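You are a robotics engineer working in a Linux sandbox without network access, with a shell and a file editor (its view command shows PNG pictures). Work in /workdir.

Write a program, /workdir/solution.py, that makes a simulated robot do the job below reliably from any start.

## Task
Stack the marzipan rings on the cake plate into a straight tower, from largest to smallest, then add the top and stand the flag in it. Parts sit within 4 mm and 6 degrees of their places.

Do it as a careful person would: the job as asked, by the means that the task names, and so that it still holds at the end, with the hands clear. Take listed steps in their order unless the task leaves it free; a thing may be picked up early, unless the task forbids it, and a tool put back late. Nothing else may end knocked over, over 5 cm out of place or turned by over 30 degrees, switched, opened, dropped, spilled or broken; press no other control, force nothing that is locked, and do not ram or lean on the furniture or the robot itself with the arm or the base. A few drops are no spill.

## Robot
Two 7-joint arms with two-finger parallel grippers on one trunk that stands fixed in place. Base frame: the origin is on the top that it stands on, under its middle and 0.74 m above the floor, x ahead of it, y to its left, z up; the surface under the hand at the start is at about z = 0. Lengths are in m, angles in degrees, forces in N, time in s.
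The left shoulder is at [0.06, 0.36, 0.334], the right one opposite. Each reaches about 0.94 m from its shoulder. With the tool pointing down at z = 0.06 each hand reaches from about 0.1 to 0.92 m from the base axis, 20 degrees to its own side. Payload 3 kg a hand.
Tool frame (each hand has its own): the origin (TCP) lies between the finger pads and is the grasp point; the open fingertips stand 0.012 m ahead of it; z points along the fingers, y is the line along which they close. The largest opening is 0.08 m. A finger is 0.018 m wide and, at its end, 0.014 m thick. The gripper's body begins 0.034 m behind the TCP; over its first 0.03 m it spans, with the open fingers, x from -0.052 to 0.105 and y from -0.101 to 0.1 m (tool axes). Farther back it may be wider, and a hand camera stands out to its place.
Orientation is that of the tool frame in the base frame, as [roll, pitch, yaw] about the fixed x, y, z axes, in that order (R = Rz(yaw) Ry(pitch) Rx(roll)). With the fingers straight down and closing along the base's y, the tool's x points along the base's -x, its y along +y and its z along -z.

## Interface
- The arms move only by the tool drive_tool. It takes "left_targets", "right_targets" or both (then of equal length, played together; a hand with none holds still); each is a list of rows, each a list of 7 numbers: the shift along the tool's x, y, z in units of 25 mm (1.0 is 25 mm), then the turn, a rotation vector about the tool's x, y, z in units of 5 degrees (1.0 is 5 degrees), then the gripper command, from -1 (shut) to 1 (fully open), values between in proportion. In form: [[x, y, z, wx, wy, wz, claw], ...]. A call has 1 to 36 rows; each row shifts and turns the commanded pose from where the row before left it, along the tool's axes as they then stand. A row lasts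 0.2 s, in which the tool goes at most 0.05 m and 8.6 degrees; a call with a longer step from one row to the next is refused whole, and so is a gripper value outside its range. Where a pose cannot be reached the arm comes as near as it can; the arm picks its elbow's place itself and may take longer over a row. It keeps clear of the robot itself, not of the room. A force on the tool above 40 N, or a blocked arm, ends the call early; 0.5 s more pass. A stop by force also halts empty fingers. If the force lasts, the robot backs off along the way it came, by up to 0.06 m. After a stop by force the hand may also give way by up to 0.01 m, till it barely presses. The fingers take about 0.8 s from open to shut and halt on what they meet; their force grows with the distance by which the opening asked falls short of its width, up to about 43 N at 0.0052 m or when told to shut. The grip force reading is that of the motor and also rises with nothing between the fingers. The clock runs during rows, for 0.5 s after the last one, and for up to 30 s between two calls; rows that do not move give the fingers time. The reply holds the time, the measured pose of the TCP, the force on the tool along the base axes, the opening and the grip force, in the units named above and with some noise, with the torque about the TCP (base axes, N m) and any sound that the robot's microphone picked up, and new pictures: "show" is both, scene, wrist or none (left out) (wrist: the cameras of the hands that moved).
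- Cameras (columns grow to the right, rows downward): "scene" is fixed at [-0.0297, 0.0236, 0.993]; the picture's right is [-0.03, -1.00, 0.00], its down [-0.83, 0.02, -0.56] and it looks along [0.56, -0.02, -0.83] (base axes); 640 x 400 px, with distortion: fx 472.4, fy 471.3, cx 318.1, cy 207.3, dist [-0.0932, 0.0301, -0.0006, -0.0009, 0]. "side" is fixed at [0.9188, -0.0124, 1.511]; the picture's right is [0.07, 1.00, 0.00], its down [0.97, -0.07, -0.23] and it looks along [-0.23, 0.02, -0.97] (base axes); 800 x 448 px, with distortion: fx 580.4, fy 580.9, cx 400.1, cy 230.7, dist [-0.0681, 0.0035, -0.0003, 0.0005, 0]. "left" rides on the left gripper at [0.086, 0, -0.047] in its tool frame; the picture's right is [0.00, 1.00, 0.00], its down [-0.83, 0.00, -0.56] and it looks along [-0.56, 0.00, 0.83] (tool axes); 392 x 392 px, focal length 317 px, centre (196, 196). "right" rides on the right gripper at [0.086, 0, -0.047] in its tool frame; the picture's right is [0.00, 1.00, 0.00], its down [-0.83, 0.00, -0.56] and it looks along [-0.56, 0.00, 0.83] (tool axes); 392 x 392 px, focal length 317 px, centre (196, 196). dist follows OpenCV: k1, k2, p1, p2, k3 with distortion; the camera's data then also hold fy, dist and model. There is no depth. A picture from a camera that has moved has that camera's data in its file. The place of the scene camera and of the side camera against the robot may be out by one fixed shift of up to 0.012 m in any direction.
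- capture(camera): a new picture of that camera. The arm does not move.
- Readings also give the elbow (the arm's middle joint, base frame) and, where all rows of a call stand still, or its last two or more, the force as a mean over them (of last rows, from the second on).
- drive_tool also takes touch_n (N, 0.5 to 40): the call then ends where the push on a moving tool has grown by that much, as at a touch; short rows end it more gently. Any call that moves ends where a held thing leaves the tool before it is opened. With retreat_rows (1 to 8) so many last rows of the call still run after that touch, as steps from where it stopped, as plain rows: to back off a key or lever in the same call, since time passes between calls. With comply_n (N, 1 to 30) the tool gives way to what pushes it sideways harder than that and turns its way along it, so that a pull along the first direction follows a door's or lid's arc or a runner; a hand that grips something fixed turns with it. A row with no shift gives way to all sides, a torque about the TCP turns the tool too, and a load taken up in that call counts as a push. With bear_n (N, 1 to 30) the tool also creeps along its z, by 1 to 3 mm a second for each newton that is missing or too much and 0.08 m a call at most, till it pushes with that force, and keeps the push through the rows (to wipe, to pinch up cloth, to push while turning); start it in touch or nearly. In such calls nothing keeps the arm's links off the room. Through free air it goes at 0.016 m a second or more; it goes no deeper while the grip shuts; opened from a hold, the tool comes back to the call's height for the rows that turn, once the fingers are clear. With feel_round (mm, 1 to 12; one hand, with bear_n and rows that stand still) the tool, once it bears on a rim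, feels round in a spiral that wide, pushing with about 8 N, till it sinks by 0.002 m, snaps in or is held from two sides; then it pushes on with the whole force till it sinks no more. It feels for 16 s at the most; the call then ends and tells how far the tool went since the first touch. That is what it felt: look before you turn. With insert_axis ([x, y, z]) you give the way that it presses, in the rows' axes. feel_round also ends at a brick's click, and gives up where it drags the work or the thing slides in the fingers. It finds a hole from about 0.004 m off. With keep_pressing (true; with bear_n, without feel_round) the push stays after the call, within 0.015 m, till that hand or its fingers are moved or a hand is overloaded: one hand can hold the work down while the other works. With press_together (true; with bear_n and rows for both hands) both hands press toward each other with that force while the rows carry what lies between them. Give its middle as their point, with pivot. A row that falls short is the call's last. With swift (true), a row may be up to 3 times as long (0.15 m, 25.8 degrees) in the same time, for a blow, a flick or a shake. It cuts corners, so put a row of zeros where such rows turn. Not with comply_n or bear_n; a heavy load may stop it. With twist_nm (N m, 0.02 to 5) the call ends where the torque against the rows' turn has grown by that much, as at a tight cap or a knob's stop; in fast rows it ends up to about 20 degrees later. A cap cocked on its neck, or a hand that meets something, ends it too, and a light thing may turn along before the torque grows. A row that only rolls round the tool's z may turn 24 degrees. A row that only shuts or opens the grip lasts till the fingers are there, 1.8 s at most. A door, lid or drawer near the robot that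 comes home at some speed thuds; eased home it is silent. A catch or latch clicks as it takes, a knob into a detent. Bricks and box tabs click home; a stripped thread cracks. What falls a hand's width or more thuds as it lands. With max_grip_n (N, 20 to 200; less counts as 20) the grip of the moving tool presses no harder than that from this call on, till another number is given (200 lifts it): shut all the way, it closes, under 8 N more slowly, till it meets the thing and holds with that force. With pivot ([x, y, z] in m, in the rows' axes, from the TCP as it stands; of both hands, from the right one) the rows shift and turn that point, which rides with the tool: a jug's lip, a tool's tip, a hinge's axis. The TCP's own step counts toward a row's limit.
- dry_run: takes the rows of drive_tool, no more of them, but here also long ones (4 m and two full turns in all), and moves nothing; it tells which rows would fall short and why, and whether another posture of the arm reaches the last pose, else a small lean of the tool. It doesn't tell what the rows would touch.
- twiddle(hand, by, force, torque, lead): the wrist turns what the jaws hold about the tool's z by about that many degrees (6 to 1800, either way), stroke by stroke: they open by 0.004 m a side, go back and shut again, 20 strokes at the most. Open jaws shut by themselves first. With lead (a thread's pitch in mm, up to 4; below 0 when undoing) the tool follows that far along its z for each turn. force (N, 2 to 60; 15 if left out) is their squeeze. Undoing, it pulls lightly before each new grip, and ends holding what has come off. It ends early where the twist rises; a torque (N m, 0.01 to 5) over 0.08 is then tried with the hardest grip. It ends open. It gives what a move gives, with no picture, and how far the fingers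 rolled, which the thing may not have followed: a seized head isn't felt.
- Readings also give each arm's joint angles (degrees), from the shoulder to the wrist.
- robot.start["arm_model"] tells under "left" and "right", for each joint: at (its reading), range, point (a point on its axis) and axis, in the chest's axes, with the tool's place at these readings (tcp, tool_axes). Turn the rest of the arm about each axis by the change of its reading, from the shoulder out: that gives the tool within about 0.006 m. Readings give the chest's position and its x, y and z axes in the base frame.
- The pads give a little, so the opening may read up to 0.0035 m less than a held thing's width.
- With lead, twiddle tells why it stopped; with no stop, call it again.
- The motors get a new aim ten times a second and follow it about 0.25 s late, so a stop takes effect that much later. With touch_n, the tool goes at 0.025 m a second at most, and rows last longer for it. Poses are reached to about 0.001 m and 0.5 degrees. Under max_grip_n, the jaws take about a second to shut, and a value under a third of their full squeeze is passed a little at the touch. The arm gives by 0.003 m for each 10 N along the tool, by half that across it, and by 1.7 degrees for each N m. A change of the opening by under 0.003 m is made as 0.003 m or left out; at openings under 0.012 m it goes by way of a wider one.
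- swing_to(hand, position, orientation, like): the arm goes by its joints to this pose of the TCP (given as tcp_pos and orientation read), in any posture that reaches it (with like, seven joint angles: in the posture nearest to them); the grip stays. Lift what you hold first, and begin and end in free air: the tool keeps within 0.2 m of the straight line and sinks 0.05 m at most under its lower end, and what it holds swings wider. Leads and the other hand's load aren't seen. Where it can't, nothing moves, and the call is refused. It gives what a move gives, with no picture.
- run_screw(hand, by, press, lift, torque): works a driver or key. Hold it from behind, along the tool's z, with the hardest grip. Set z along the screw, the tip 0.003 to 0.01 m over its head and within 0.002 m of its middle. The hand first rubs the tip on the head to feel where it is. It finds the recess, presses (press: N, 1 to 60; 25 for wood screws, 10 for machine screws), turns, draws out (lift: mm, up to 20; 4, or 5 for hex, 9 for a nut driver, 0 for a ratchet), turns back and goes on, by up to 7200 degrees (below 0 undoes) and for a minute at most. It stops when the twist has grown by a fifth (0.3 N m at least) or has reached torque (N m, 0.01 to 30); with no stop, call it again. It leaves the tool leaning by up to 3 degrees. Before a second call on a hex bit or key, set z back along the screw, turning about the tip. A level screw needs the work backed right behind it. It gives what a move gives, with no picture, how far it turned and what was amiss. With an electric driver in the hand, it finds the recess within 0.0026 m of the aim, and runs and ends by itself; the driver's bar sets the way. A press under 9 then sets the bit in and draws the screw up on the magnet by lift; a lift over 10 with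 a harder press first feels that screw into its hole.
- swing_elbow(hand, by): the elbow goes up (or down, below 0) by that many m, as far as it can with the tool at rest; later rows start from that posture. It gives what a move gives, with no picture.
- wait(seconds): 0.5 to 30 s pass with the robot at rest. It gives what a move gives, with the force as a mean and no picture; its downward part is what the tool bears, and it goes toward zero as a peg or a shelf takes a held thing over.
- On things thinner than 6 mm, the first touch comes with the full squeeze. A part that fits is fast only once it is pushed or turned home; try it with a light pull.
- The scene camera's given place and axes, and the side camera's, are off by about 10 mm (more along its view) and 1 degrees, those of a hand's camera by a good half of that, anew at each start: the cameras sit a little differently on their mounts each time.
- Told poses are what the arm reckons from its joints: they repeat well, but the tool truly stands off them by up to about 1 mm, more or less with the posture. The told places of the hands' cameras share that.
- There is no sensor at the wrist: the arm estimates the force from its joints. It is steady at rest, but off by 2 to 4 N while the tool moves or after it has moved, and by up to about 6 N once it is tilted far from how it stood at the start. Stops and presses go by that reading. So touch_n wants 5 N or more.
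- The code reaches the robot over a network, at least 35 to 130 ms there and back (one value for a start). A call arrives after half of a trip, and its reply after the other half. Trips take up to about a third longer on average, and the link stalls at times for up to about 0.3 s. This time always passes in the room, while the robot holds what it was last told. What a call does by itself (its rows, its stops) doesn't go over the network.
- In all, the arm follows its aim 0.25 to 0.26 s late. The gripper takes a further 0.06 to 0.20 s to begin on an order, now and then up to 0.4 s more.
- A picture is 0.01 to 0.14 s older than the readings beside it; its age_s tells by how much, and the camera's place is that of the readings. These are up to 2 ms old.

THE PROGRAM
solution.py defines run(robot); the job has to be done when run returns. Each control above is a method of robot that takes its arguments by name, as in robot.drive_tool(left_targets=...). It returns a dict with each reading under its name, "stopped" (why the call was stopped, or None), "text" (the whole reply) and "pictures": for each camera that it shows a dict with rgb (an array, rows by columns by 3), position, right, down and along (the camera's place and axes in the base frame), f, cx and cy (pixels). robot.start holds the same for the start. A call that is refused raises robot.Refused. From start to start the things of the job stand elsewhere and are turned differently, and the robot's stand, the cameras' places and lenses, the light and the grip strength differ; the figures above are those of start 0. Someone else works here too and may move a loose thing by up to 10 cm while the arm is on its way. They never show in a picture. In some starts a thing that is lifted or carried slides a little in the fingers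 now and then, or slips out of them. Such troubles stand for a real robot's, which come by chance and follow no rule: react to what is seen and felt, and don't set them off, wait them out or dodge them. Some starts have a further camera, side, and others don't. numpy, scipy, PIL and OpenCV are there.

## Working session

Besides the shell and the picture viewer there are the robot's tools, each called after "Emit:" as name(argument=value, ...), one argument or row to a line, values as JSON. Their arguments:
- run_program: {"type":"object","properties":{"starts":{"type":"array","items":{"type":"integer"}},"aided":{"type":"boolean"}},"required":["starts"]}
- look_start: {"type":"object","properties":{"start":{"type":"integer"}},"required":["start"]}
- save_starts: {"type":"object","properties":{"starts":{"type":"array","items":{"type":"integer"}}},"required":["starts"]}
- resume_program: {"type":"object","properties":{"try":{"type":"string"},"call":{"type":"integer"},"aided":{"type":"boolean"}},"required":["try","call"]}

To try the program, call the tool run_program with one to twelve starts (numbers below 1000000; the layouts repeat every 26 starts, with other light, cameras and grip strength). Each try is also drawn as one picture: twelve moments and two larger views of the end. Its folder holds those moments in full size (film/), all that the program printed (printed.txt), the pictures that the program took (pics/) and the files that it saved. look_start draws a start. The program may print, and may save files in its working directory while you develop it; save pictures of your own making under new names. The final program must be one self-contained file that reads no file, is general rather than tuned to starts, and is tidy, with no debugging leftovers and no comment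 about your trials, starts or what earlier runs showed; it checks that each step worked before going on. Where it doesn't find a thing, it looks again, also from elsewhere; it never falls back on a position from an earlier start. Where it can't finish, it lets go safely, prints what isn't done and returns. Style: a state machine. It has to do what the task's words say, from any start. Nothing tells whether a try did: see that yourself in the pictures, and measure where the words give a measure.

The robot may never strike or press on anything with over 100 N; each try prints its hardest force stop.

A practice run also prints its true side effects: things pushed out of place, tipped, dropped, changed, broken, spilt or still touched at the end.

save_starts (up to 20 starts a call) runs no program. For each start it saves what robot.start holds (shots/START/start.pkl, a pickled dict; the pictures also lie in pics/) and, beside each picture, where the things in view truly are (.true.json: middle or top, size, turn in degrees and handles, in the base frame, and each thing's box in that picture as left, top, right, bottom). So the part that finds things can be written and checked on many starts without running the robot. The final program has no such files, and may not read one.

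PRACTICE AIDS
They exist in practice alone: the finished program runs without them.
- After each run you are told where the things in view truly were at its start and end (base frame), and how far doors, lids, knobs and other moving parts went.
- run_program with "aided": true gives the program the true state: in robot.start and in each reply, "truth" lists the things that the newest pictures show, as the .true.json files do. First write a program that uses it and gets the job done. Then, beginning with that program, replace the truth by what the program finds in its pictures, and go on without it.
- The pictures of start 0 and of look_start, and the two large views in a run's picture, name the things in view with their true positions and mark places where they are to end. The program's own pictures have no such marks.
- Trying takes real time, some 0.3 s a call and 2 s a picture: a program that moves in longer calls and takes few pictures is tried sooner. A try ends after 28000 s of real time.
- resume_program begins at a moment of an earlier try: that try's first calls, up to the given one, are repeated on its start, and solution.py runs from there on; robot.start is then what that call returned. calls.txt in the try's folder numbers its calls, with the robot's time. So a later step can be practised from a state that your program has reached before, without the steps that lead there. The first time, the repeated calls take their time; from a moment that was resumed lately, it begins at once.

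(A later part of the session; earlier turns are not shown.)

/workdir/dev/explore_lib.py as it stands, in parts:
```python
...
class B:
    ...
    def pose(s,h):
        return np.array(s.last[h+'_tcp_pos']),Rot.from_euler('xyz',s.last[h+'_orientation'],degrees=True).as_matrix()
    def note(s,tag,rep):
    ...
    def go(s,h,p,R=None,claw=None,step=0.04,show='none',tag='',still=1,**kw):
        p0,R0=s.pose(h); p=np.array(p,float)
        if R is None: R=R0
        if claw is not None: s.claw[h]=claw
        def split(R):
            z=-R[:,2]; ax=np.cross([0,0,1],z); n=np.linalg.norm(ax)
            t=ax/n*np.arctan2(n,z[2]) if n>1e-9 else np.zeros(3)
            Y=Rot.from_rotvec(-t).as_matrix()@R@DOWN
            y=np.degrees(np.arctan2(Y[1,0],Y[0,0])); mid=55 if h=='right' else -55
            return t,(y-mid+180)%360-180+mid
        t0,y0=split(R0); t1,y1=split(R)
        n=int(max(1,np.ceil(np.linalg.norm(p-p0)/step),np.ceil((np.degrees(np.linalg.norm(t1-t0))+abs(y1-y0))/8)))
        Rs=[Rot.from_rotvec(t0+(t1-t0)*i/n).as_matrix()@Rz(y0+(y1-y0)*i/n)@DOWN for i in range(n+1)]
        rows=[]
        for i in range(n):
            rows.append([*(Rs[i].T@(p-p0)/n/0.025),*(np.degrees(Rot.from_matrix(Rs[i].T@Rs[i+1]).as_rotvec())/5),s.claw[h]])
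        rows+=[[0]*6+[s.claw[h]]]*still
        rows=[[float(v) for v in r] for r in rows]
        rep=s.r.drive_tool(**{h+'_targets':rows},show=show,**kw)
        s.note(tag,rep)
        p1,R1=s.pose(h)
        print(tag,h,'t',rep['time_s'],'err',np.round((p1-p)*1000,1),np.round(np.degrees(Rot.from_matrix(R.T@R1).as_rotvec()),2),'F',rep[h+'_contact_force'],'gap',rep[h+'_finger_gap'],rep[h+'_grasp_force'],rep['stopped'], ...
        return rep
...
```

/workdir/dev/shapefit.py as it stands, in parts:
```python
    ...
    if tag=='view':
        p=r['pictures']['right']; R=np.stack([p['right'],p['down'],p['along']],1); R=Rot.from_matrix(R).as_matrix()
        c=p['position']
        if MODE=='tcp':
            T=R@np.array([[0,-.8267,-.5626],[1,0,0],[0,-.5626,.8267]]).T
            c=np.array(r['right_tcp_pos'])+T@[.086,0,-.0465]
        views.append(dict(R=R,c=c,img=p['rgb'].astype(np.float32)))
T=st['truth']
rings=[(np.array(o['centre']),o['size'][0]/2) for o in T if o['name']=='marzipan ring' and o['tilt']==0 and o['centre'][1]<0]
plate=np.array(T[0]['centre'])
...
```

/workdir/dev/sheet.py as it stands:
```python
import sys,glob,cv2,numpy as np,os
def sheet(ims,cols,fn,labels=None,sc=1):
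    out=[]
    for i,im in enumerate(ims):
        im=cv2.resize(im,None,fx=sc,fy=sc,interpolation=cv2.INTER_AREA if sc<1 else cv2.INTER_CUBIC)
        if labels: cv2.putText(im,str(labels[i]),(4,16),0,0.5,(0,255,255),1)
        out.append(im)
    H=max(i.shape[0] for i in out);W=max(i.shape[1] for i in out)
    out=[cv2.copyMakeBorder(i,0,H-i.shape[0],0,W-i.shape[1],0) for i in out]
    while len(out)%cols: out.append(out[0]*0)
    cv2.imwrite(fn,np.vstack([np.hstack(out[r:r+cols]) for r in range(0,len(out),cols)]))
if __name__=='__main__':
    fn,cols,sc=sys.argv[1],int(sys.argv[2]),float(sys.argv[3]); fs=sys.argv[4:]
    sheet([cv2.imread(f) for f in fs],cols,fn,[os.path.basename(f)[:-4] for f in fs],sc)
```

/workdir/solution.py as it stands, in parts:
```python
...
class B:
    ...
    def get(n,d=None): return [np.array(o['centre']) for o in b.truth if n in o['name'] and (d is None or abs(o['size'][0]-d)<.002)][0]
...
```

View /workdir/v/b.png

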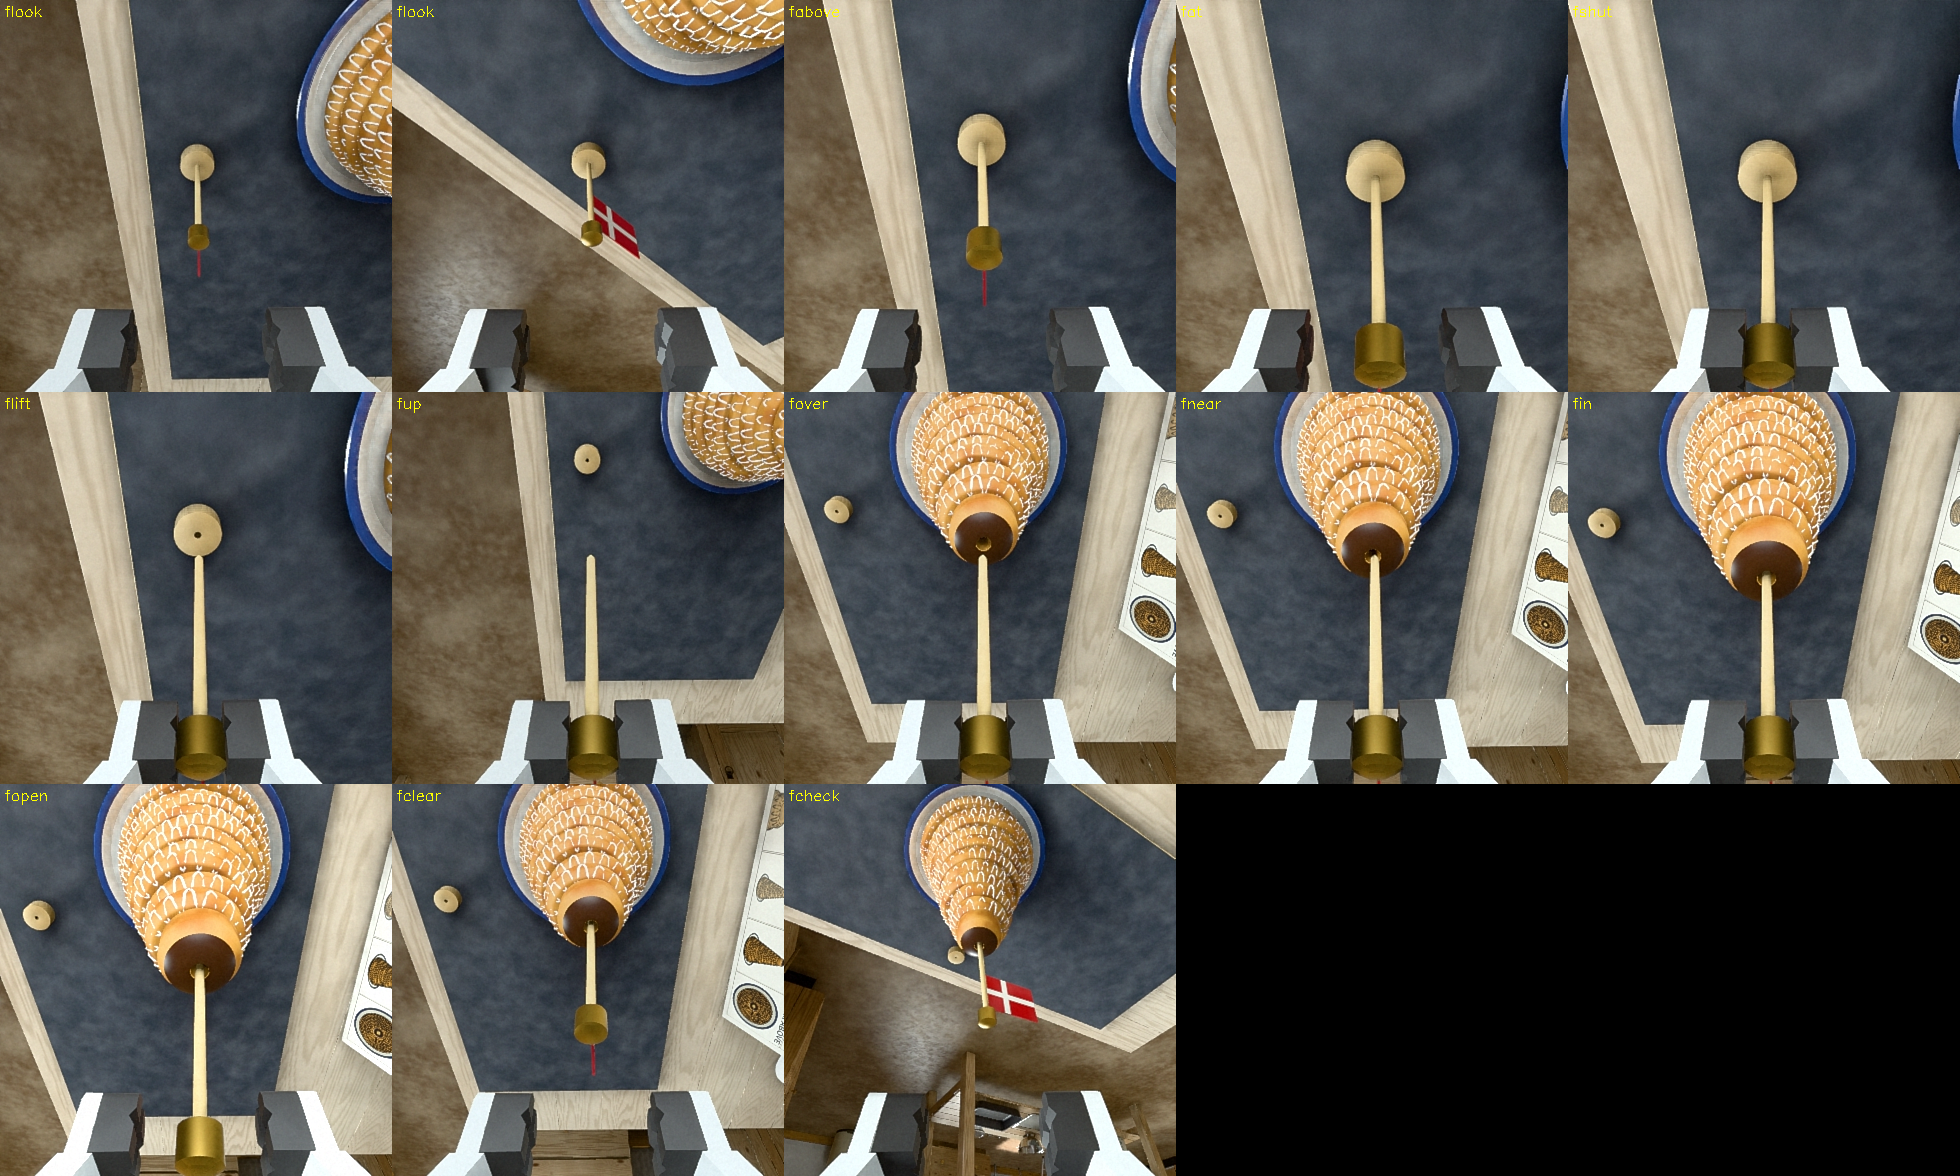

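View /workdir/runs/005_start9/film.png

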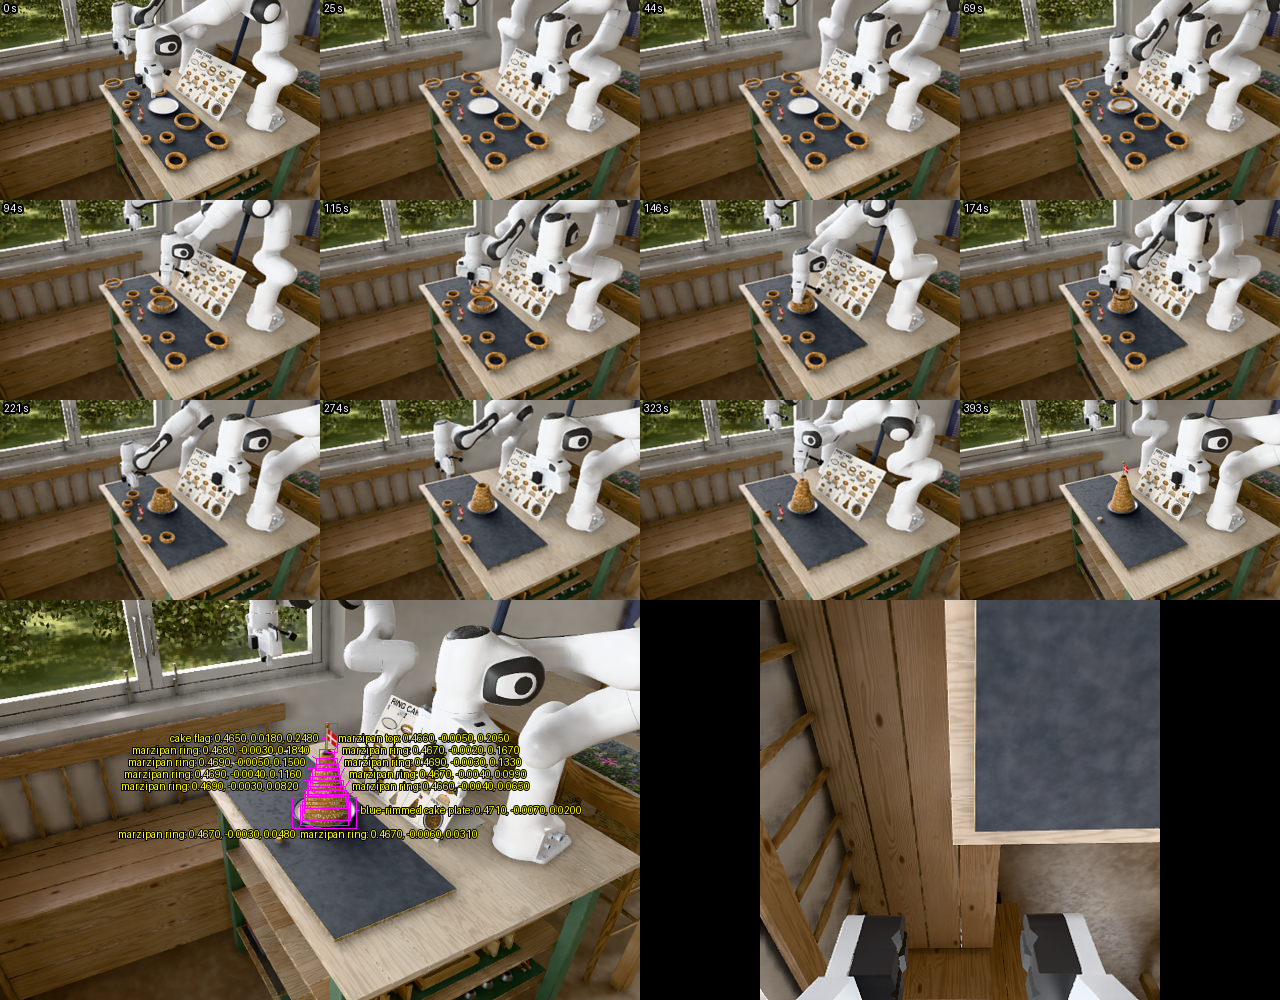

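```bash
cd /workdir; cat > dev/p1_shapes.py <<'E'
"""Stack the marzipan rings on the cake plate, add the top and stand the flag in it.

Every part is round about an axis, so each is found by fitting its outline to the
pictures of the hand cameras.  The same fit calibrates those cameras, tells how a part
lies in the fingers and checks it once it is set down.  Lengths are in metres and
angles in degrees; a part's place is the middle of its underside.
"""
from collections import namedtuple

import cv2
import numpy as np
from scipy.spatial.transform import Rotation

MM = 0.001
UP = np.array([0.0, 0.0, 1.0])


# ------------------------------------------------------------------ geometry

def unit(v):
    return v / np.maximum(np.linalg.norm(v, axis=-1, keepdims=True), 1e-12)


def turn(axis, degrees):
    return Rotation.from_euler(axis, degrees, degrees=True).as_matrix()


def rotation(vector):
    return Rotation.from_rotvec(vector).as_matrix()


def lean_vector(axis):
    """Rotation vector of the shortest turn from straight up to the axis."""
    hinge = np.array([-axis[1], axis[0], 0.0])
    return unit(hinge) * np.arctan2(np.linalg.norm(hinge), axis[2])


def angle_between(a, b):
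    return float(np.degrees(np.arccos(np.clip(a @ b, -1, 1))))


def spokes(count):
    """Unit vectors spread evenly round the z axis."""
    angles = np.arange(count) * 2 * np.pi / count
    return np.stack([np.cos(angles), np.sin(angles), np.zeros(count)], axis=1)


def box_distance(points, low, high):
    """Distance of points from a box, below zero inside it."""
    beyond = np.maximum(np.subtract(low, points), np.subtract(points, high))
    return np.linalg.norm(np.maximum(beyond, 0), axis=-1) + np.minimum(beyond.max(axis=-1), 0)


class Pose(namedtuple("Pose", "pos axes")):
    """A place with three axes (the columns of a rotation matrix)."""

    def shifted(self, offset):
        return Pose(self.pos + offset, self.axes)

    def backed(self, distance):
        return self.shifted(-distance * self.axes[:, 2])

    def local(self, points):
        return (points - self.pos) @ self.axes

    def world(self, points):
        return self.pos + np.asarray(points) @ self.axes.T


# -------------------------------------------------------------------- shapes

# An outline is where the line of sight grazes a profile of (radius, height) corners,
# from outside (side 1) or inside (side -1).  The channel falls across it in the
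# direction of `fall`.  With `facing`, only stretches that face the camera count.
Outline = namedtuple("Outline", "profile side channel fall facing", defaults=(1, None))
# A probe tells a shape roughly from above: the channel is high on one circle at this
# height and low on the others.
Probe = namedtuple("Probe", "channel height high lows")


def profile(*corners):
    return np.array(corners, dtype=float) * MM


class Shape:
    def __init__(self, name, outer, outlines, probe, inner=None):
        self.name, self.outlines, self.probe = name, outlines, probe
        self.radius, self.height = outer.max(axis=0)
        self.levels = np.linspace(0, self.height, int(self.height / (4 * MM)) + 2)
        self.outer = np.interp(self.levels, outer[:, 1], outer[:, 0])
        self.inner = (np.zeros_like(self.levels) if inner is None
                      else np.interp(self.levels, inner[:, 1], inner[:, 0]))
        self.surface = np.concatenate([
            spokes(int(radius / MM) + 4) * radius + UP * z
            for radii in (self.outer, self.inner) for radius, z in zip(radii, self.levels)
            if radius > 0])


WALL = 18 * MM
RING_SECTION = profile((9, 0), (9, 7.5), (7, 13.3), (4, 17))


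def ring_shape(diameter):
    middle = (diameter - WALL) / 2
    outer, inner = (RING_SECTION * [side, 1] + [middle, 0] for side in (1, -1))
    return Shape(f"{diameter / MM:.0f} mm ring", outer,
                 [Outline(outer, 1, "crust"), Outline(inner, -1, "crust", -1)],
                 Probe("crust", 8 * MM, middle, (middle + 17 * MM, max(middle - 15 * MM, 0))),
                 inner)


RINGS = [ring_shape(diameter * MM) for diameter in range(145, 50, -10)]

TOP_BODY = profile((19.5, 0), (21, 5), (21, 14), (16.5, 22), (9, 25.3), (4.5, 26))
TOP = Shape("top", TOP_BODY,
            [Outline(TOP_BODY, 1, "warmth"),
             Outline(profile((16.5, 22)), 1, "warmth", -1, (0.8, 0.6)),
             Outline(profile((4.5, 26)), 1, "warmth", 1, (0.2, 1.0))],
            Probe("warmth", 13 * MM, 14 * MM, (30 * MM,)))

PLATE_FLOOR = 11 * MM
PLATE = Shape("plate", profile((88, 0), (92, 14), (92, 18)),
              [Outline(profile((85.9, 16.5)), 1, "red")],
              Probe("red", 16 * MM, 80 * MM, (92 * MM,)),
              profile((1, 0), (1, 10), (79, 12), (86, 18)))

HOLDER_BODY = profile((15, 0), (15, 14))
HOLDER = Shape("flag holder", HOLDER_BODY, [Outline(HOLDER_BODY, 1, "red")],
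               Probe("warmth", 10 * MM, 8 * MM, (25 * MM,)))

POLE_RADIUS = 2.25 * MM
KNOB = profile((6.5, 93), (6.5, 106))
FLAG = Shape("flag", profile((2.25, 0), (2.25, 91), (6.5, 92), (6.5, 106)),
             [Outline(KNOB, 1, "colour"),
              Outline(profile((1.2, 0)), 1, "red", 1, (1.0, -0.3))], None)
CLOTH = np.array([(out, z) for out in range(5, 47, 4) for z in range(63, 92, 4)]) * MM


class Body:
    """A shape at a place.  `cloth` is the direction in which the flag flies."""

    def __init__(self, shape, pos, axis=UP, cloth=None):
        self.shape, self.cloth = shape, cloth
        self.pos, self.axis = np.array(pos, dtype=float), unit(np.array(axis, dtype=float))

    def copy(self):
        return Body(self.shape, self.pos, self.axis, self.cloth)

    @property
    def frame(self):
        return Pose(self.pos, rotation(lean_vector(self.axis)))

    @property
    def middle(self):
        return self.pos + self.axis * self.shape.height / 2

    @property
    def tilt(self):
        return angle_between(self.axis, UP)

    def carried(self, start, end):
        """The body after the motion that takes one pose to another."""
        spin = end.axes @ start.axes.T
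        return Body(self.shape, end.world(start.local(self.pos)), spin @ self.axis,
                    None if self.cloth is None else spin @ self.cloth)

    def cloth_points(self, direction):
        out = unit(direction - (direction @ self.axis) * self.axis)
        return self.pos + CLOTH[:, :1] * out + CLOTH[:, 1:] * self.axis

    def points(self):
        points = self.frame.world(self.shape.surface)
        if self.cloth is None:
            return points
        return np.concatenate([points, self.cloth_points(self.cloth)])

    def covers(self, eye, points, margin):
        """Which lines of sight through the points meet the body, before or behind them."""
        frame, shape = self.frame, self.shape
        eye, rays = frame.local(eye), (points - eye) @ frame.axes
        rise = np.where(np.abs(rays[:, 2:]) > 1e-9, rays[:, 2:], 1e-9)
        reach = (shape.levels - eye[2]) / rise
        radii = np.hypot(eye[0] + reach * rays[:, :1], eye[1] + reach * rays[:, 1:2])
        return (((radii < shape.outer + margin) & (reach > 0)).any(axis=1)
                & (radii > shape.inner - margin).any(axis=1))

    def outlines(self, eye):
        """Yield each outline seen from the eye with its points and their normals."""
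        frame = self.frame
        local_eye = frame.local(eye)
        for outline in self.shape.outlines:
            corners = outline.profile
            out = spokes(int(np.clip(corners[:, 0].max() / MM * 2.5, 16, 140)))
            sight = np.arctan2(corners[:, 0] - (out @ local_eye)[:, None],
                               local_eye[2] - corners[:, 1])
            grazed = np.argmax(outline.side * sight, axis=1)
            sight = sight[np.arange(len(out)), grazed, None]
            points = out * corners[grazed, :1] + UP * corners[grazed, 1:]
            normals = outline.fall * (out * np.cos(sight) + UP * np.sin(sight))
            keep = np.ones(len(out), dtype=bool)
            if outline.facing:
                surface = out * outline.facing[0] + UP * outline.facing[1]
                keep = (unit(local_eye - points) * surface).sum(axis=1) > 0.05
            if outline.side < 0:
                beside = points + 0.8 * MM * normals
                keep = ~self.covers(eye, frame.world(beside), 0)
            yield outline, frame.world(points[keep]), normals[keep] @ frame.axes.T
        if self.shape is FLAG:
            spine = self.pos + np.arange(6, 80, 3)[:, None] * MM * self.axis
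            across = unit(np.cross(self.axis, self.pos - eye))
            normals = np.repeat([across, -across], len(spine), axis=0)
            yield (Outline(None, 1, "red"), np.tile(spine, (2, 1)) + POLE_RADIUS * normals,
                   normals)


def finger_boxes(gap):
    """Tip and root of the finger on the tool's +y side, as boxes in the tool frame."""
    return (([-9 * MM, gap / 2, -1], [9 * MM, gap / 2 + 14 * MM, 12 * MM]),
            ([-11 * MM, gap / 2 + 4 * MM, -1], [11 * MM, gap / 2 + 28 * MM, -12 * MM]))


E
cat > dev/p2_vision.py <<'E'
# -------------------------------------------------------------------- vision

class Picture:
    """A hand camera's picture.  Its pose follows the calibration of that camera."""

    def __init__(self, camera, shot, tcp, gap):
        self.camera, self.gap = camera, gap
        self.tool = Pose(np.array(tcp), Camera.axes_of(shot) @ camera.told.axes.T)
        self.focal, self.centre = shot["f"], np.array([shot["cx"], shot["cy"]]) - 0.5
        self.rgb = np.asarray(shot["rgb"], dtype=np.float32)
        self.size = np.array(self.rgb.shape[1::-1])
        self.crusts = {}

    @property
    def pose(self):
        mount = self.camera.mount
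        return Pose(self.tool.world(mount.pos), self.tool.axes @ mount.axes)

    def project(self, points):
        """Pixels and depths of points."""
        local = self.pose.local(points)
        depth = np.maximum(local[..., 2], 0.01)
        return self.centre + self.focal * local[..., :2] / depth[..., None], depth

    def channel(self, name, depth):
        """Warmth is red less blue; crust is warmth with the icing lines filled in."""
        if name == "colour":
            return self.rgb
        if name == "red":
            return np.ascontiguousarray(self.rgb[..., 0])
        if name == "cloth":
            return self.rgb[..., 0] - 2 * self.rgb[..., 1] + self.rgb[..., 2] / 2
        warmth = self.rgb[..., 0] - self.rgb[..., 2]
        if name == "warmth":
            return warmth
        width = (int(2.5 * MM * self.focal / depth) | 1) + 2
        if width not in self.crusts:
            disc = cv2.getStructuringElement(cv2.MORPH_ELLIPSE, (width, width))
            self.crusts[width] = cv2.morphologyEx(warmth, cv2.MORPH_CLOSE, disc)
        return self.crusts[width]

    def shows(self, points, border=3):
        """Which points lie inside the picture and clear of the fingers."""
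        pixels, depth = self.project(points)
        seen = ((pixels > border) & (pixels < self.size - 1 - border)).all(axis=-1) & (depth > 0.02)
        eye = self.camera.mount.pos
        rays = self.tool.local(points) - eye
        rays[np.abs(rays) < 1e-9] = 1e-9
        margin = self.camera.doubt + 1.5 * MM
        for mirror in ([1, 1, 1], [1, -1, 1]):
            for low, high in finger_boxes(self.gap):
                near = (np.subtract(low, margin) - eye * mirror) / (rays * mirror)
                far = (np.add(high, margin) - eye * mirror) / (rays * mirror)
                seen &= np.minimum(near, far).max(axis=-1) > np.maximum(near, far).min(axis=-1)
        return seen

    def read(self, image, pixels):
        pixels = pixels.astype(np.float32)
        return cv2.remap(image, pixels[..., 0], pixels[..., 1], cv2.INTER_LINEAR,
                         borderMode=cv2.BORDER_REPLICATE)

    def plan_view(self, channel, z, cell):
        """The channel on the level plane at z: (values with NaN where unseen, places)."""
        eye = self.pose.pos
        ahead = self.pose.axes[:, 2]
        depth = (eye[2] - z) / max(-ahead[2], 0.5)
        steps = np.arange(-0.85 * depth, 0.85 * depth, cell)
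        places = np.stack(np.meshgrid(steps, steps, [0.0], indexing="ij"), axis=-1)[:, :, 0]
        places += eye + depth * ahead
        places[..., 2] = z
        image = cv2.GaussianBlur(self.channel(channel, depth), (0, 0),
                                 0.4 * cell * self.focal / depth)
        values = self.read(image, self.project(places)[0])
        values[~self.shows(places, 0)] = np.nan
        return values, places


class Camera:
    """Where a hand camera sits on its tool: as told, and as calibrated."""

    def __init__(self, tool, shot):
        self.told = Pose(tool.local(np.array(shot["position"])), tool.axes.T @ self.axes_of(shot))
        self.mount = self.told
        self.doubt = 6 * MM

    @staticmethod
    def axes_of(shot):
        axes = np.stack([shot["right"], shot["down"], shot["along"]], axis=1)
        return Rotation.from_matrix(axes).as_matrix()


Edges = namedtuple("Edges", "points normals pixels found")
EDGE_STEP = 20


def find_edges(picture, body, others, reach):
    """Search the picture across the body's outlines, up to `reach` to either side."""
    eye, axes = picture.pose
    results = []
    for outline, points, normals in body.outlines(eye):
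        keep = picture.shows(points)
        for other in others:
            if outline.side > 0 or other.middle[2] > body.middle[2] - 8 * MM:
                keep &= ~other.covers(eye, points + MM * normals, 1.2 * MM)
        if not keep.any():
            continue
        points, normals = points[keep], unit((normals[keep] @ axes)[:, :2])
        pixels, depth = picture.project(points)
        depth = np.median(depth)
        span = max(2.5, reach * picture.focal / depth)
        offsets = np.arange(-round(2 * span) - 3, round(2 * span) + 4) / 2
        lines = pixels[:, None] + offsets[:, None] * normals[:, None]
        along = (normals[:, ::-1] * [1, -1])[:, None]
        image = picture.channel(outline.channel, depth)
        values = sum(picture.read(image, lines + k * along) for k in (-0.8, 0, 0.8)) / 3
        steps = values[:, :-6] - values[:, 6:]
        sharp = steps + values[:, 2:-4] - values[:, 4:-2]
        if outline.channel == "colour":
            steps, sharp = (np.linalg.norm(v, axis=-1) for v in (steps, sharp))
        offsets = offsets[3:-3]
        peaks = (sharp[:, 1:-1] >= sharp[:, :-2]) & (sharp[:, 1:-1] > sharp[:, 2:])
        liking = peaks * sharp[:, 1:-1] * np.exp(-0.6 * (offsets[1:-1] / span) ** 2)
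        rows, best = np.arange(len(points)), liking.argmax(axis=1) + 1
        before, at, after = (sharp[rows, best + k] for k in (-1, 0, 1))
        shift = offsets[best] + 0.25 * (before - after) / np.minimum(before - 2 * at + after, -1e-6)
        found = (liking.max(axis=1) > 0) & (steps[rows, best] > EDGE_STEP)
        results.append((body.frame.local(points), normals,
                        pixels + np.where(found, shift, 0)[:, None] * normals, found))
    if not results:
        return Edges(np.zeros((0, 3)), np.zeros((0, 2)), np.zeros((0, 2)), np.zeros(0, dtype=bool))
    return Edges(*map(np.concatenate, zip(*results)))


def edge_misses(picture, body, edges):
    """Miss of each edge point, in units of its usual scatter, and that unit in pixels."""
    pixels, depth = picture.project(body.frame.world(edges.points))
    scatter = np.hypot(0.5, 0.3 * MM * picture.focal / depth)
    return ((pixels - edges.pixels) * edges.normals).sum(axis=1) / scatter, scatter


Support = namedtuple("Support", "share count")


def support(picture, body, others=()):
    """How many outline points could be seen, and the share of them that is truly there."""
    edges = find_edges(picture, body, others, 1.5 * MM)
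    hits = edges.found & (np.abs(edge_misses(picture, body, edges)[0]) < 2.2)
    return Support(hits.sum() / max(len(hits), 1), len(hits))


# What is known of a body beforehand: spreads of its place along three axes and of its
# tilt about them.
Belief = namedtuple("Belief", "shift tilt axes", defaults=(np.eye(3),))
LEVEL = Belief((0.03, 0.03, 0.5 * MM), (0.3, 0.3, 0.3))
LOOSE = Belief((0.03, 0.03, 6 * MM), (12, 12, 12))
WIDE = np.array([8, 5, 3, 1.5, 1.5]) * MM
NARROW = np.array([4, 2, 1.5]) * MM
SHARED_ERROR = 3


def fit(sightings, beliefs, others=(), reaches=WIDE, camera=None):
    """Move bodies, and a camera's mount if given, till outlines and edges agree.

    `sightings` are (picture, body) pairs; `beliefs` maps each body to its Belief.
    """
    slots = {body: slice(6 * i, 6 * i + 6) for i, body in enumerate(beliefs)}
    believed = {body: body.copy() for body in beliefs}
    size = 6 * len(beliefs) + 6
    mount_slot = slice(size - 6, size)
    mount_spread = np.repeat([10 * MM, np.radians(0.8)], 3)
    for reach in reaches:
        measured = [(picture, body, find_edges(picture, body,
                                               [o for o in others if o is not body], reach))
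                    for picture, body in sightings]
        for _ in range(3):
            normal, pull = np.zeros((size, size)), np.zeros(size)
            for picture, body, edges in measured:
                misses, scatter = edge_misses(picture, body, edges)
                points = body.frame.world(edges.points)
                local = picture.pose.local(points)
                across = (edges.normals * local[:, :2]).sum(axis=1) / local[:, 2]
                slope = np.column_stack([edges.normals, -across])
                slope *= (picture.focal / local[:, 2] / scatter)[:, None]
                in_base = slope @ picture.pose.axes.T
                rows = np.zeros((len(points), size))
                rows[:, slots[body]] = np.hstack([in_base, np.cross(points - body.pos, in_base)])
                if picture.camera is camera:
                    rows[:, mount_slot] = -np.hstack([slope, np.cross(local, slope)])
                weights = edges.found / (1 + (misses * MM / reach) ** 2) / SHARED_ERROR ** 2
                normal += rows.T @ (rows * weights[:, None])
                pull -= rows.T @ (misses * weights)
            for body, belief in beliefs.items():
                axes = np.kron(np.eye(2), belief.axes)
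                spread = np.concatenate([belief.shift, np.radians(belief.tilt)])
                stiffness = axes @ np.diag(spread ** -2.0) @ axes.T
                drift = np.concatenate([body.pos - believed[body].pos,
                                        np.cross(believed[body].axis, body.axis)])
                normal[slots[body], slots[body]] += stiffness
                pull[slots[body]] -= stiffness @ drift
            normal[mount_slot, mount_slot] += np.diag(mount_spread ** -2.0)
            if camera:
                told, mount = camera.told, camera.mount
                twist = Rotation.from_matrix(told.axes.T @ mount.axes).as_rotvec()
                pull[mount_slot] -= np.concatenate([told.local(mount.pos), twist]) / mount_spread ** 2
            step = np.linalg.solve(normal, pull)
            for body, slot in slots.items():
                body.pos = body.pos + step[slot][:3]
                body.axis = rotation(step[slot][3:]) @ body.axis
            if camera:
                shift, twist = step[mount_slot].reshape(2, 3)
                camera.mount = Pose(mount.world(shift), mount.axes @ rotation(twist))


def likely_places(picture, shape, z, count):
    """Places on the level z where the picture looks most like the shape."""
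    probe, cell = shape.probe, 2.5 * MM
    values, places = picture.plan_view(probe.channel, z + probe.height, cell)
    rim = int(max(probe.lows) / cell) + 2
    padded = np.pad(values, rim, constant_values=np.nan)

    def shifted(offset):
        row, column = rim + np.round(offset[:2] / cell).astype(int)
        return padded[row:row + values.shape[0], column:column + values.shape[1]]

    score = np.zeros_like(values)
    for out in spokes(24):
        low = np.max([shifted(out * radius) for radius in probe.lows], axis=0)
        score += np.nan_to_num(np.clip(shifted(out * probe.high) - low, -20, 70)) / 24
    score = cv2.GaussianBlur(score, (0, 0), 1)
    peaks = np.argwhere((score == cv2.dilate(score, np.ones((9, 9)))) & (score > 14))
    peaks = sorted(map(tuple, peaks), key=lambda peak: -score[peak])
    return [places[peak] - UP * probe.height for peak in peaks[:count]]


def cloth_match(pictures, flag, direction):
    """Share of the cloth that shows red, in the picture that shows it best."""
    points = flag.cloth_points(direction)
    shares = [0.0]
    for picture in pictures:
        seen = picture.shows(points)
        if seen.mean() > 0.5:
            pixels = picture.project(points[seen])[0][None]
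            shares.append(float((picture.read(picture.channel("cloth", 1), pixels) > 45).mean()))
    return max(shares)


E
cat > dev/common.py <<'E'
import sys,pickle,time; sys.path.insert(0,'/workdir/dev')
from sheet import sheet
import glob
src=''.join(open(f).read() for f in sorted(glob.glob('/workdir/dev/p[0-9]_*.py')))
exec(compile(src,'sol','exec'))
np.set_printoptions(precision=2,suppress=True,linewidth=200)
def tool_of(r,h): return Pose(np.array(r[h+'_tcp_pos']),Rotation.from_euler('xyz',r[h+'_orientation'],degrees=True).as_matrix())
def load(run):
    st,log=pickle.load(open(f'/workdir/runs/{run}/log.pkl','rb'))
    cams={h:Camera(tool_of(st,h),st['pictures'][h]) for h in('left','right')}
    P=[]
    for tag,r in log:
        for h,s in r['pictures'].items():
            if h in cams and h+'_tcp_pos' in r:
                p=Picture(cams[h],s,r[h+'_tcp_pos'],r[h+'_finger_gap']); p.tag=tag; p.hand=h; p.truth=r.get('truth'); P.append(p)
    return st,cams,P
def tbody(o):
    n=o['name']; c=np.array(o['centre'])
    sh=RINGS[round((.145-o['size'][0])/.01)] if n=='marzipan ring' else TOP if 'top' in n else PLATE if 'plate' in n else FLAG if 'flag' in n else None
    if sh is None: return None
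    if sh is FLAG: c=c-.02*np.array([np.cos(np.radians(o['yaw'])),np.sin(np.radians(o['yaw'])),0])
    b=Body(sh,c-UP*sh.height/2); b.ttilt=o['tilt']; return b
def tbodies(T): return {b.shape:b for b in map(tbody,T) if b}
def draw(p,bodies,others=(),sc=2):
    im=cv2.resize(p.rgb[...,::-1].astype('u1'),None,fx=sc,fy=sc,interpolation=cv2.INTER_CUBIC)
    for b in bodies:
        e=find_edges(p,b,[o for o in others if o is not b],1.5*MM); ok=e.found&(abs(edge_misses(p,b,e)[0])<2.2)
        for u,k in zip(p.project(b.frame.world(e.points))[0],ok):
            cv2.circle(im,tuple(int(a) for a in (u+.5)*sc*8-4),9,(0,255,0) if k else (255,0,255),-1,cv2.LINE_AA,3)
    return im
def mount(c): return c.told.local(c.mount.pos)*1000,np.degrees(Rotation.from_matrix(c.told.axes.T@c.mount.axes).as_rotvec())
E
cat > /tmp/a.py <<'E'
exec(open('/workdir/dev/common.py').read())
for run in ['004_start0','005_start9']:
    st,cams,P=load(run); T=tbodies(st['truth'])
    for h in cams:
        V=[p for p in P if p.tag=='view' and p.hand==h][:5]
        if not V: continue
        t=time.time()
        cand=[(likely_places(p,PLATE,.011,1)) for p in V]; print(np.array([c[0] for c in cand if c])*1000)
        plate=Body(PLATE,cand[1][0])
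        fit([(p,plate) for p in V],{plate:Belief((.03,.03,.004),(.3,.3,.3))},reaches=[.02,.012,*WIDE],camera=cams[h])
        print(run,h,mount(cams[h]),(plate.pos-T[PLATE].pos)*1000,[support(p,plate) for p in V],time.time()-t)
        cams[h].doubt=0
        B={}
        for sh in RINGS+[TOP,HOLDER]:
            best=[]
            for p in V[:2]:
                for pl in likely_places(p,sh,.011,3 if sh in RINGS else 6):
                    b=Body(sh,pl); fit([(p,b)],{b:LOOSE}); s=support(p,b); best.append((s.share,s.count,b))
            best.sort(key=lambda a:-a[0]*min(1,a[1]/100))
            tp=T[sh if sh is not HOLDER else FLAG].pos
            print(sh.name,[(round(float(s),2),n,np.round((b.pos-tp)*1000).tolist(),round(b.tilt)) for s,n,b in best[:4]])
            if best and np.linalg.norm(best[0][2].pos-tp)<.01 and sh in RINGS: B[best[0][2]]=LOOSE
        print(time.time()-t)
        B[plate]=Belief((.03,.03,.004),(.3,.3,.3))
        fit([(p,b) for p in V for b in B],B,others=list(b for b in B if b is not plate),reaches=NARROW,camera=cams[h])
        print(mount(cams[h]),time.time()-t)
        for b in B: print(b.shape.name,(b.pos-T[b.shape].pos)*1000,round(b.tilt,1),T[b.shape].ttilt)
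    pickle.dump({h:tuple(c.mount) for h,c in cams.items()},open(f'v/{run}.mount','wb'))
E
python3 /tmp/a.py
```

```text
[[463.99 -10.22  11.  ]
 [464.52 -10.63  11.  ]
 [466.76 -15.83  11.  ]
 [471.69 -13.3   11.  ]
 [465.09  -4.82  11.  ]]
004_start0 right (array([ -2.12,   3.71, -13.35]), array([ 0.03,  0.07, -0.39])) [0.31 0.05 0.89] [Support(share=np.float64(1.0), count=118), Support(share=np.float64(1.0), count=82), Support(share=np.float64(1.0), count=140), Support(share=np.float64(1.0), count=80), Support(share=np.float64(1.0), count=63)] 0.43280863761901855
145 mm ring [(0.97, 100, [0.0, 4.0, 3.0], 12), (0.81, 258, [0.0, 1.0, 3.0], 7), (0.74, 122, [266.0, -12.0, 3.0], 13)]
135 mm ring [(0.96, 106, [-29.0, -587.0, 2.0], 16), (0.8, 127, [229.0, -602.0, 2.0], 9), (0.73, 154, [233.0, -595.0, -2.0], 12), (0.67, 271, [-31.0, -581.0, 23.0], 9)]
125 mm ring [(0.96, 134, [-2.0, 1.0, 3.0], 7), (0.84, 153, [-1.0, 2.0, 1.0], 9), (0.79, 117, [-251.0, 16.0, 1.0], 25), (0.51, 263, [-269.0, 11.0, 10.0], 9)]
115 mm ring [(0.82, 149, [302.0, -795.0, 7.0], 16), (0.77, 148, [304.0, -803.0, 7.0], 8), (0.76, 251, [59.0, -579.0, -24.0], 10), (0.75, 251, [57.0, -584.0, -24.0], 13)]
105 mm ring [(0.99, 229, [1.0, 0.0, 3.0], 1), (0.97, 229, [0.0, 1.0, 3.0], 1), (0.71, 138, [239.0, -222.0, 5.0], 10), (0.66, 144, [239.0, -204.0, 9.0], 16)]
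95 mm ring [(0.67, 204, [-21.0, -604.0, -20.0], 22), (0.64, 204, [-20.0, -599.0, -21.0], 14), (0.57, 132, [90.0, -855.0, 5.0], 19), (0.56, 138, [102.0, -831.0, 7.0], 16)]
85 mm ring [(0.99, 179, [-0.0, -0.0, 4.0], 1), (0.98, 179, [1.0, -0.0, 3.0], 2), (0.31, 179, [-107.0, -28.0, 2.0], 5), (0.31, 179, [-107.0, -28.0, 1.0], 2)]
75 mm ring [(0.59, 148, [76.0, -386.0, -5.0], 15), (0.43, 152, [75.0, -384.0, -7.0], 21), (0.42, 154, [-65.0, -398.0, 7.0], 3), (0.27, 154, [-171.0, -423.0, 1.0], 4)]
65 mm ring [(0.98, 129, [1.0, 0.0, 0.0], 2), (0.95, 129, [-0.0, 0.0, 1.0], 1), (0.36, 129, [-149.0, -2.0, 1.0], 5), (0.33, 129, [-145.0, -21.0, 1.0], 3)]
55 mm ring [(0.54, 104, [-20.0, -308.0, 7.0], 15), (0.51, 104, [-19.0, -307.0, 3.0], 8), (0.36, 104, [-12.0, -222.0, 0.0], 9), (0.29, 104, [-161.0, -337.0, 1.0], 4)]
top [(0.81, 100, [-3.0, -2.0, 3.0], 2), (0.78, 109, [-2.0, -1.0, 4.0], 2), (0.35, 91, [-30.0, 117.0, -1.0], 33), (0.25, 101, [-25.0, -305.0, 1.0], 20)]
flag holder [(0.95, 37, [1.0, 1.0, -2.0], 6), (0.38, 37, [-255.0, -281.0, -0.0], 2), (0.35, 37, [-145.0, -203.0, 1.0], 6), (0.3, 37, [-223.0, -200.0, 0.0], 3)]
4.273680210113525
(array([ -1.79,   2.59, -11.69]), array([-0.1 ,  0.01, -0.  ])) 4.6253745555877686
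145 mm ring [-0.78  3.39  0.93] 8.5 8
125 mm ring [-2.9   1.5   0.86] 8.5 9
105 mm ring [0.93 1.14 1.33] 0.4 0
85 mm ring [ 0.88 -0.35  1.51] 0.3 0
65 mm ring [ 0.08 -0.94  0.69] 1.1 0
plate [1.75 0.1  0.38] 0.1 0
[[469.59  -4.66  11.  ]
 [462.93   2.56  11.  ]
 [464.38   3.46  11.  ]
 [469.25  -1.26  11.  ]
 [463.96  -3.73  11.  ]]
005_start9 left (array([ 1.89, -2.6 , -2.93]), array([-0.21,  0.46, -0.18])) [ 1.34  0.84 -2.41] [Support(share=np.float64(0.8857142857142857), count=140), Support(share=np.float64(0.75), count=140), Support(share=np.float64(1.0), count=133), Support(share=np.float64(1.0), count=106), Support(share=np.float64(0.9571428571428572), count=140)] 0.37607908248901367
145 mm ring [(0.7, 280, [54.0, 543.0, -22.0], 6), (0.7, 280, [51.0, 545.0, -26.0], 9), (0.6, 280, [56.0, 544.0, -18.0], 8), (0.45, 280, [62.0, 551.0, -6.0], 21)]
135 mm ring [(0.98, 276, [1.0, -1.0, -1.0], 2), (0.97, 276, [1.0, 1.0, 1.0], 2)]
125 mm ring [(0.95, 263, [-203.0, 598.0, 27.0], 4), (0.92, 263, [-200.0, 592.0, 31.0], 8), (0.52, 263, [-251.0, 790.0, -5.0], 14)]
115 mm ring [(0.92, 251, [0.0, -1.0, -2.0], 3), (0.8, 109, [42.0, -555.0, 4.0], 7), (0.45, 251, [58.0, -209.0, 8.0], 18), (0.44, 251, [58.0, -206.0, 11.0], 20)]
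105 mm ring [(0.95, 111, [3.0, 5.0, 1.0], 1), (0.74, 229, [-24.0, 547.0, 23.0], 10), (0.49, 229, [216.0, 574.0, -4.0], 18), (0.43, 229, [31.0, 339.0, 5.0], 36)]
95 mm ring [(0.94, 204, [-0.0, 1.0, -1.0], 3), (0.82, 108, [-210.0, -556.0, 9.0], 5), (0.71, 66, [-247.0, -34.0, 2.0], 9), (0.47, 202, [-235.0, -43.0, 4.0], 24)]
85 mm ring [(0.61, 179, [15.0, 456.0, -7.0], 31), (0.55, 179, [54.0, 609.0, 12.0], 15), (0.53, 179, [14.0, 457.0, -19.0], 19), (0.61, 64, [-193.0, 572.0, -1.0], 12)]
75 mm ring [(0.98, 154, [-0.0, 2.0, 3.0], 2), (0.97, 154, [1.0, -0.0, 2.0], 10), (0.42, 154, [33.0, 162.0, 0.0], 12), (0.31, 154, [43.0, 160.0, 9.0], 12)]
65 mm ring [(0.97, 108, [1.0, 6.0, 2.0], 1), (0.51, 123, [38.0, 349.0, -4.0], 32), (0.48, 129, [-55.0, 374.0, 2.0], 5), (0.42, 129, [-31.0, 540.0, 1.0], 12)]
55 mm ring [(0.87, 104, [-0.0, 1.0, -0.0], 4), (0.81, 104, [-2.0, 2.0, 1.0], 1), (0.58, 101, [-39.0, -333.0, 8.0], 16), (0.36, 100, [6.0, -249.0, -0.0], 9)]
top [(0.64, 109, [1.0, 2.0, 1.0], 1), (0.37, 109, [7.0, 249.0, 1.0], 9), (0.33, 91, [-249.0, -83.0, 0.0], 17), (0.27, 106, [-2.0, 244.0, 2.0], 7)]
flag holder [(0.89, 37, [3.0, -4.0, -1.0], 19), (0.38, 37, [-203.0, 188.0, 0.0], 4), (0.32, 37, [-45.0, 224.0, -0.0], 5), (0.32, 37, [-252.0, 183.0, 1.0], 3)]
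4.078199148178101
(array([ 2.19, -0.16, -4.75]), array([-0.04,  0.41,  0.02])) 4.498493671417236
135 mm ring [ 0.79 -0.2   0.13] 0.2 0
115 mm ring [ 1.62  0.46 -0.91] 1.9 0
105 mm ring [ 1.61  0.76 -0.48] 0.8 0
95 mm ring [ 1.38  1.32 -1.37] 2.7 0
75 mm ring [ 1.31  0.18 -0.08] 0.9 0
65 mm ring [ 0.63  0.74 -0.36] 2.0 0
55 mm ring [ 1.54 -0.39 -2.17] 2.7 0
plate [ 1.12  1.01 -0.13] 0.2 0
[[464.05   0.43  11.  ]
 [465.58   1.44  11.  ]
 [463.65  -3.63  11.  ]
 [464.78  -1.29  11.  ]
 [462.91  -2.24  11.  ]]
005_start9 right (array([-0.13,  2.81,  6.  ]), array([ 0.36, -0.18,  0.44])) [-0.36  0.65  0.04] [Support(share=np.float64(1.0), count=140), Support(share=np.float64(1.0), count=140), Support(share=np.float64(1.0), count=140), Support(share=np.float64(1.0), count=103), Support(share=np.float64(1.0), count=140)] 0.3901844024658203
145 mm ring [(0.97, 280, [0.0, -0.0, 1.0], 1), (0.91, 108, [-1.0, 0.0, -2.0], 2)]
135 mm ring [(0.89, 276, [214.0, -601.0, -31.0], 6), (0.85, 112, [-58.0, -542.0, 2.0], 10), (0.79, 276, [-47.0, -541.0, 27.0], 7)]
125 mm ring [(0.99, 263, [1.0, 0.0, 1.0], 1), (0.61, 114, [-268.0, 55.0, 3.0], 14), (0.43, 263, [-272.0, 51.0, 2.0], 21), (0.42, 263, [-255.0, 37.0, 1.0], 17)]
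115 mm ring [(0.88, 251, [27.0, -547.0, -27.0], 6), (0.73, 251, [25.0, -553.0, -27.0], 9), (0.48, 251, [257.0, -783.0, 20.0], 15), (0.39, 251, [9.0, -754.0, 1.0], 18)]
105 mm ring [(0.97, 229, [0.0, -0.0, 1.0], 1), (0.97, 229, [0.0, -0.0, 1.0], 1), (0.79, 102, [12.0, 322.0, 2.0], 15), (0.4, 229, [237.0, -226.0, 0.0], 23)]
95 mm ring [(0.77, 204, [-47.0, -606.0, -27.0], 11), (0.65, 204, [-52.0, -613.0, -19.0], 26), (0.63, 204, [-208.0, -585.0, 25.0], 17), (0.36, 114, [-264.0, -745.0, 2.0], 11)]
85 mm ring [(0.97, 179, [-0.0, -0.0, 3.0], 1), (0.97, 179, [-0.0, -0.0, 3.0], 2), (0.36, 179, [-156.0, 44.0, 3.0], 15), (0.34, 179, [-176.0, 35.0, -0.0], 18)]
75 mm ring [(0.59, 152, [59.0, -371.0, -7.0], 13), (0.59, 154, [56.0, -373.0, -5.0], 24), (0.49, 154, [-15.0, -458.0, 4.0], 1), (0.38, 154, [-15.0, -458.0, 6.0], 9)]
65 mm ring [(0.99, 129, [0.0, 1.0, 2.0], 2), (0.98, 129, [1.0, 1.0, 0.0], 2), (0.38, 129, [-60.0, -87.0, 1.0], 3), (0.34, 129, [-81.0, -82.0, 1.0], 8)]
55 mm ring [(0.4, 104, [-43.0, -347.0, 4.0], 3), (0.34, 104, [-41.0, -350.0, 12.0], 17), (0.32, 104, [-3.0, -251.0, -1.0], 3), (0.3, 104, [-124.0, -430.0, -0.0], 2)]
top [(0.82, 109, [-1.0, -1.0, 4.0], 1), (0.82, 78, [-2.0, -2.0, 3.0], 1), (0.4, 97, [-255.0, 149.0, -1.0], 8), (0.36, 96, [-233.0, 149.0, 1.0], 10)]
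flag holder [(0.97, 37, [0.0, 2.0, -2.0], 13), (0.97, 37, [1.0, 2.0, -3.0], 5), (0.43, 37, [24.0, -88.0, -1.0], 39), (0.38, 37, [1.0, -158.0, 0.0], 5)]
4.084366321563721
(array([-0.51,  0.95,  8.13]), array([ 0.19, -0.12,  0.54])) 4.384843349456787
145 mm ring [-0.32  0.57 -1.27] 0.6 0
125 mm ring [ 0.31  0.42 -0.38] 1.1 0
105 mm ring [ 0.37 -0.26 -1.17] 0.6 0
85 mm ring [-0.6   0.23 -0.45] 0.4 0
65 mm ring [ 0.14  0.83 -0.94] 1.8 0
plate [-0.06  0.69 -1.63] 0.0 0
```

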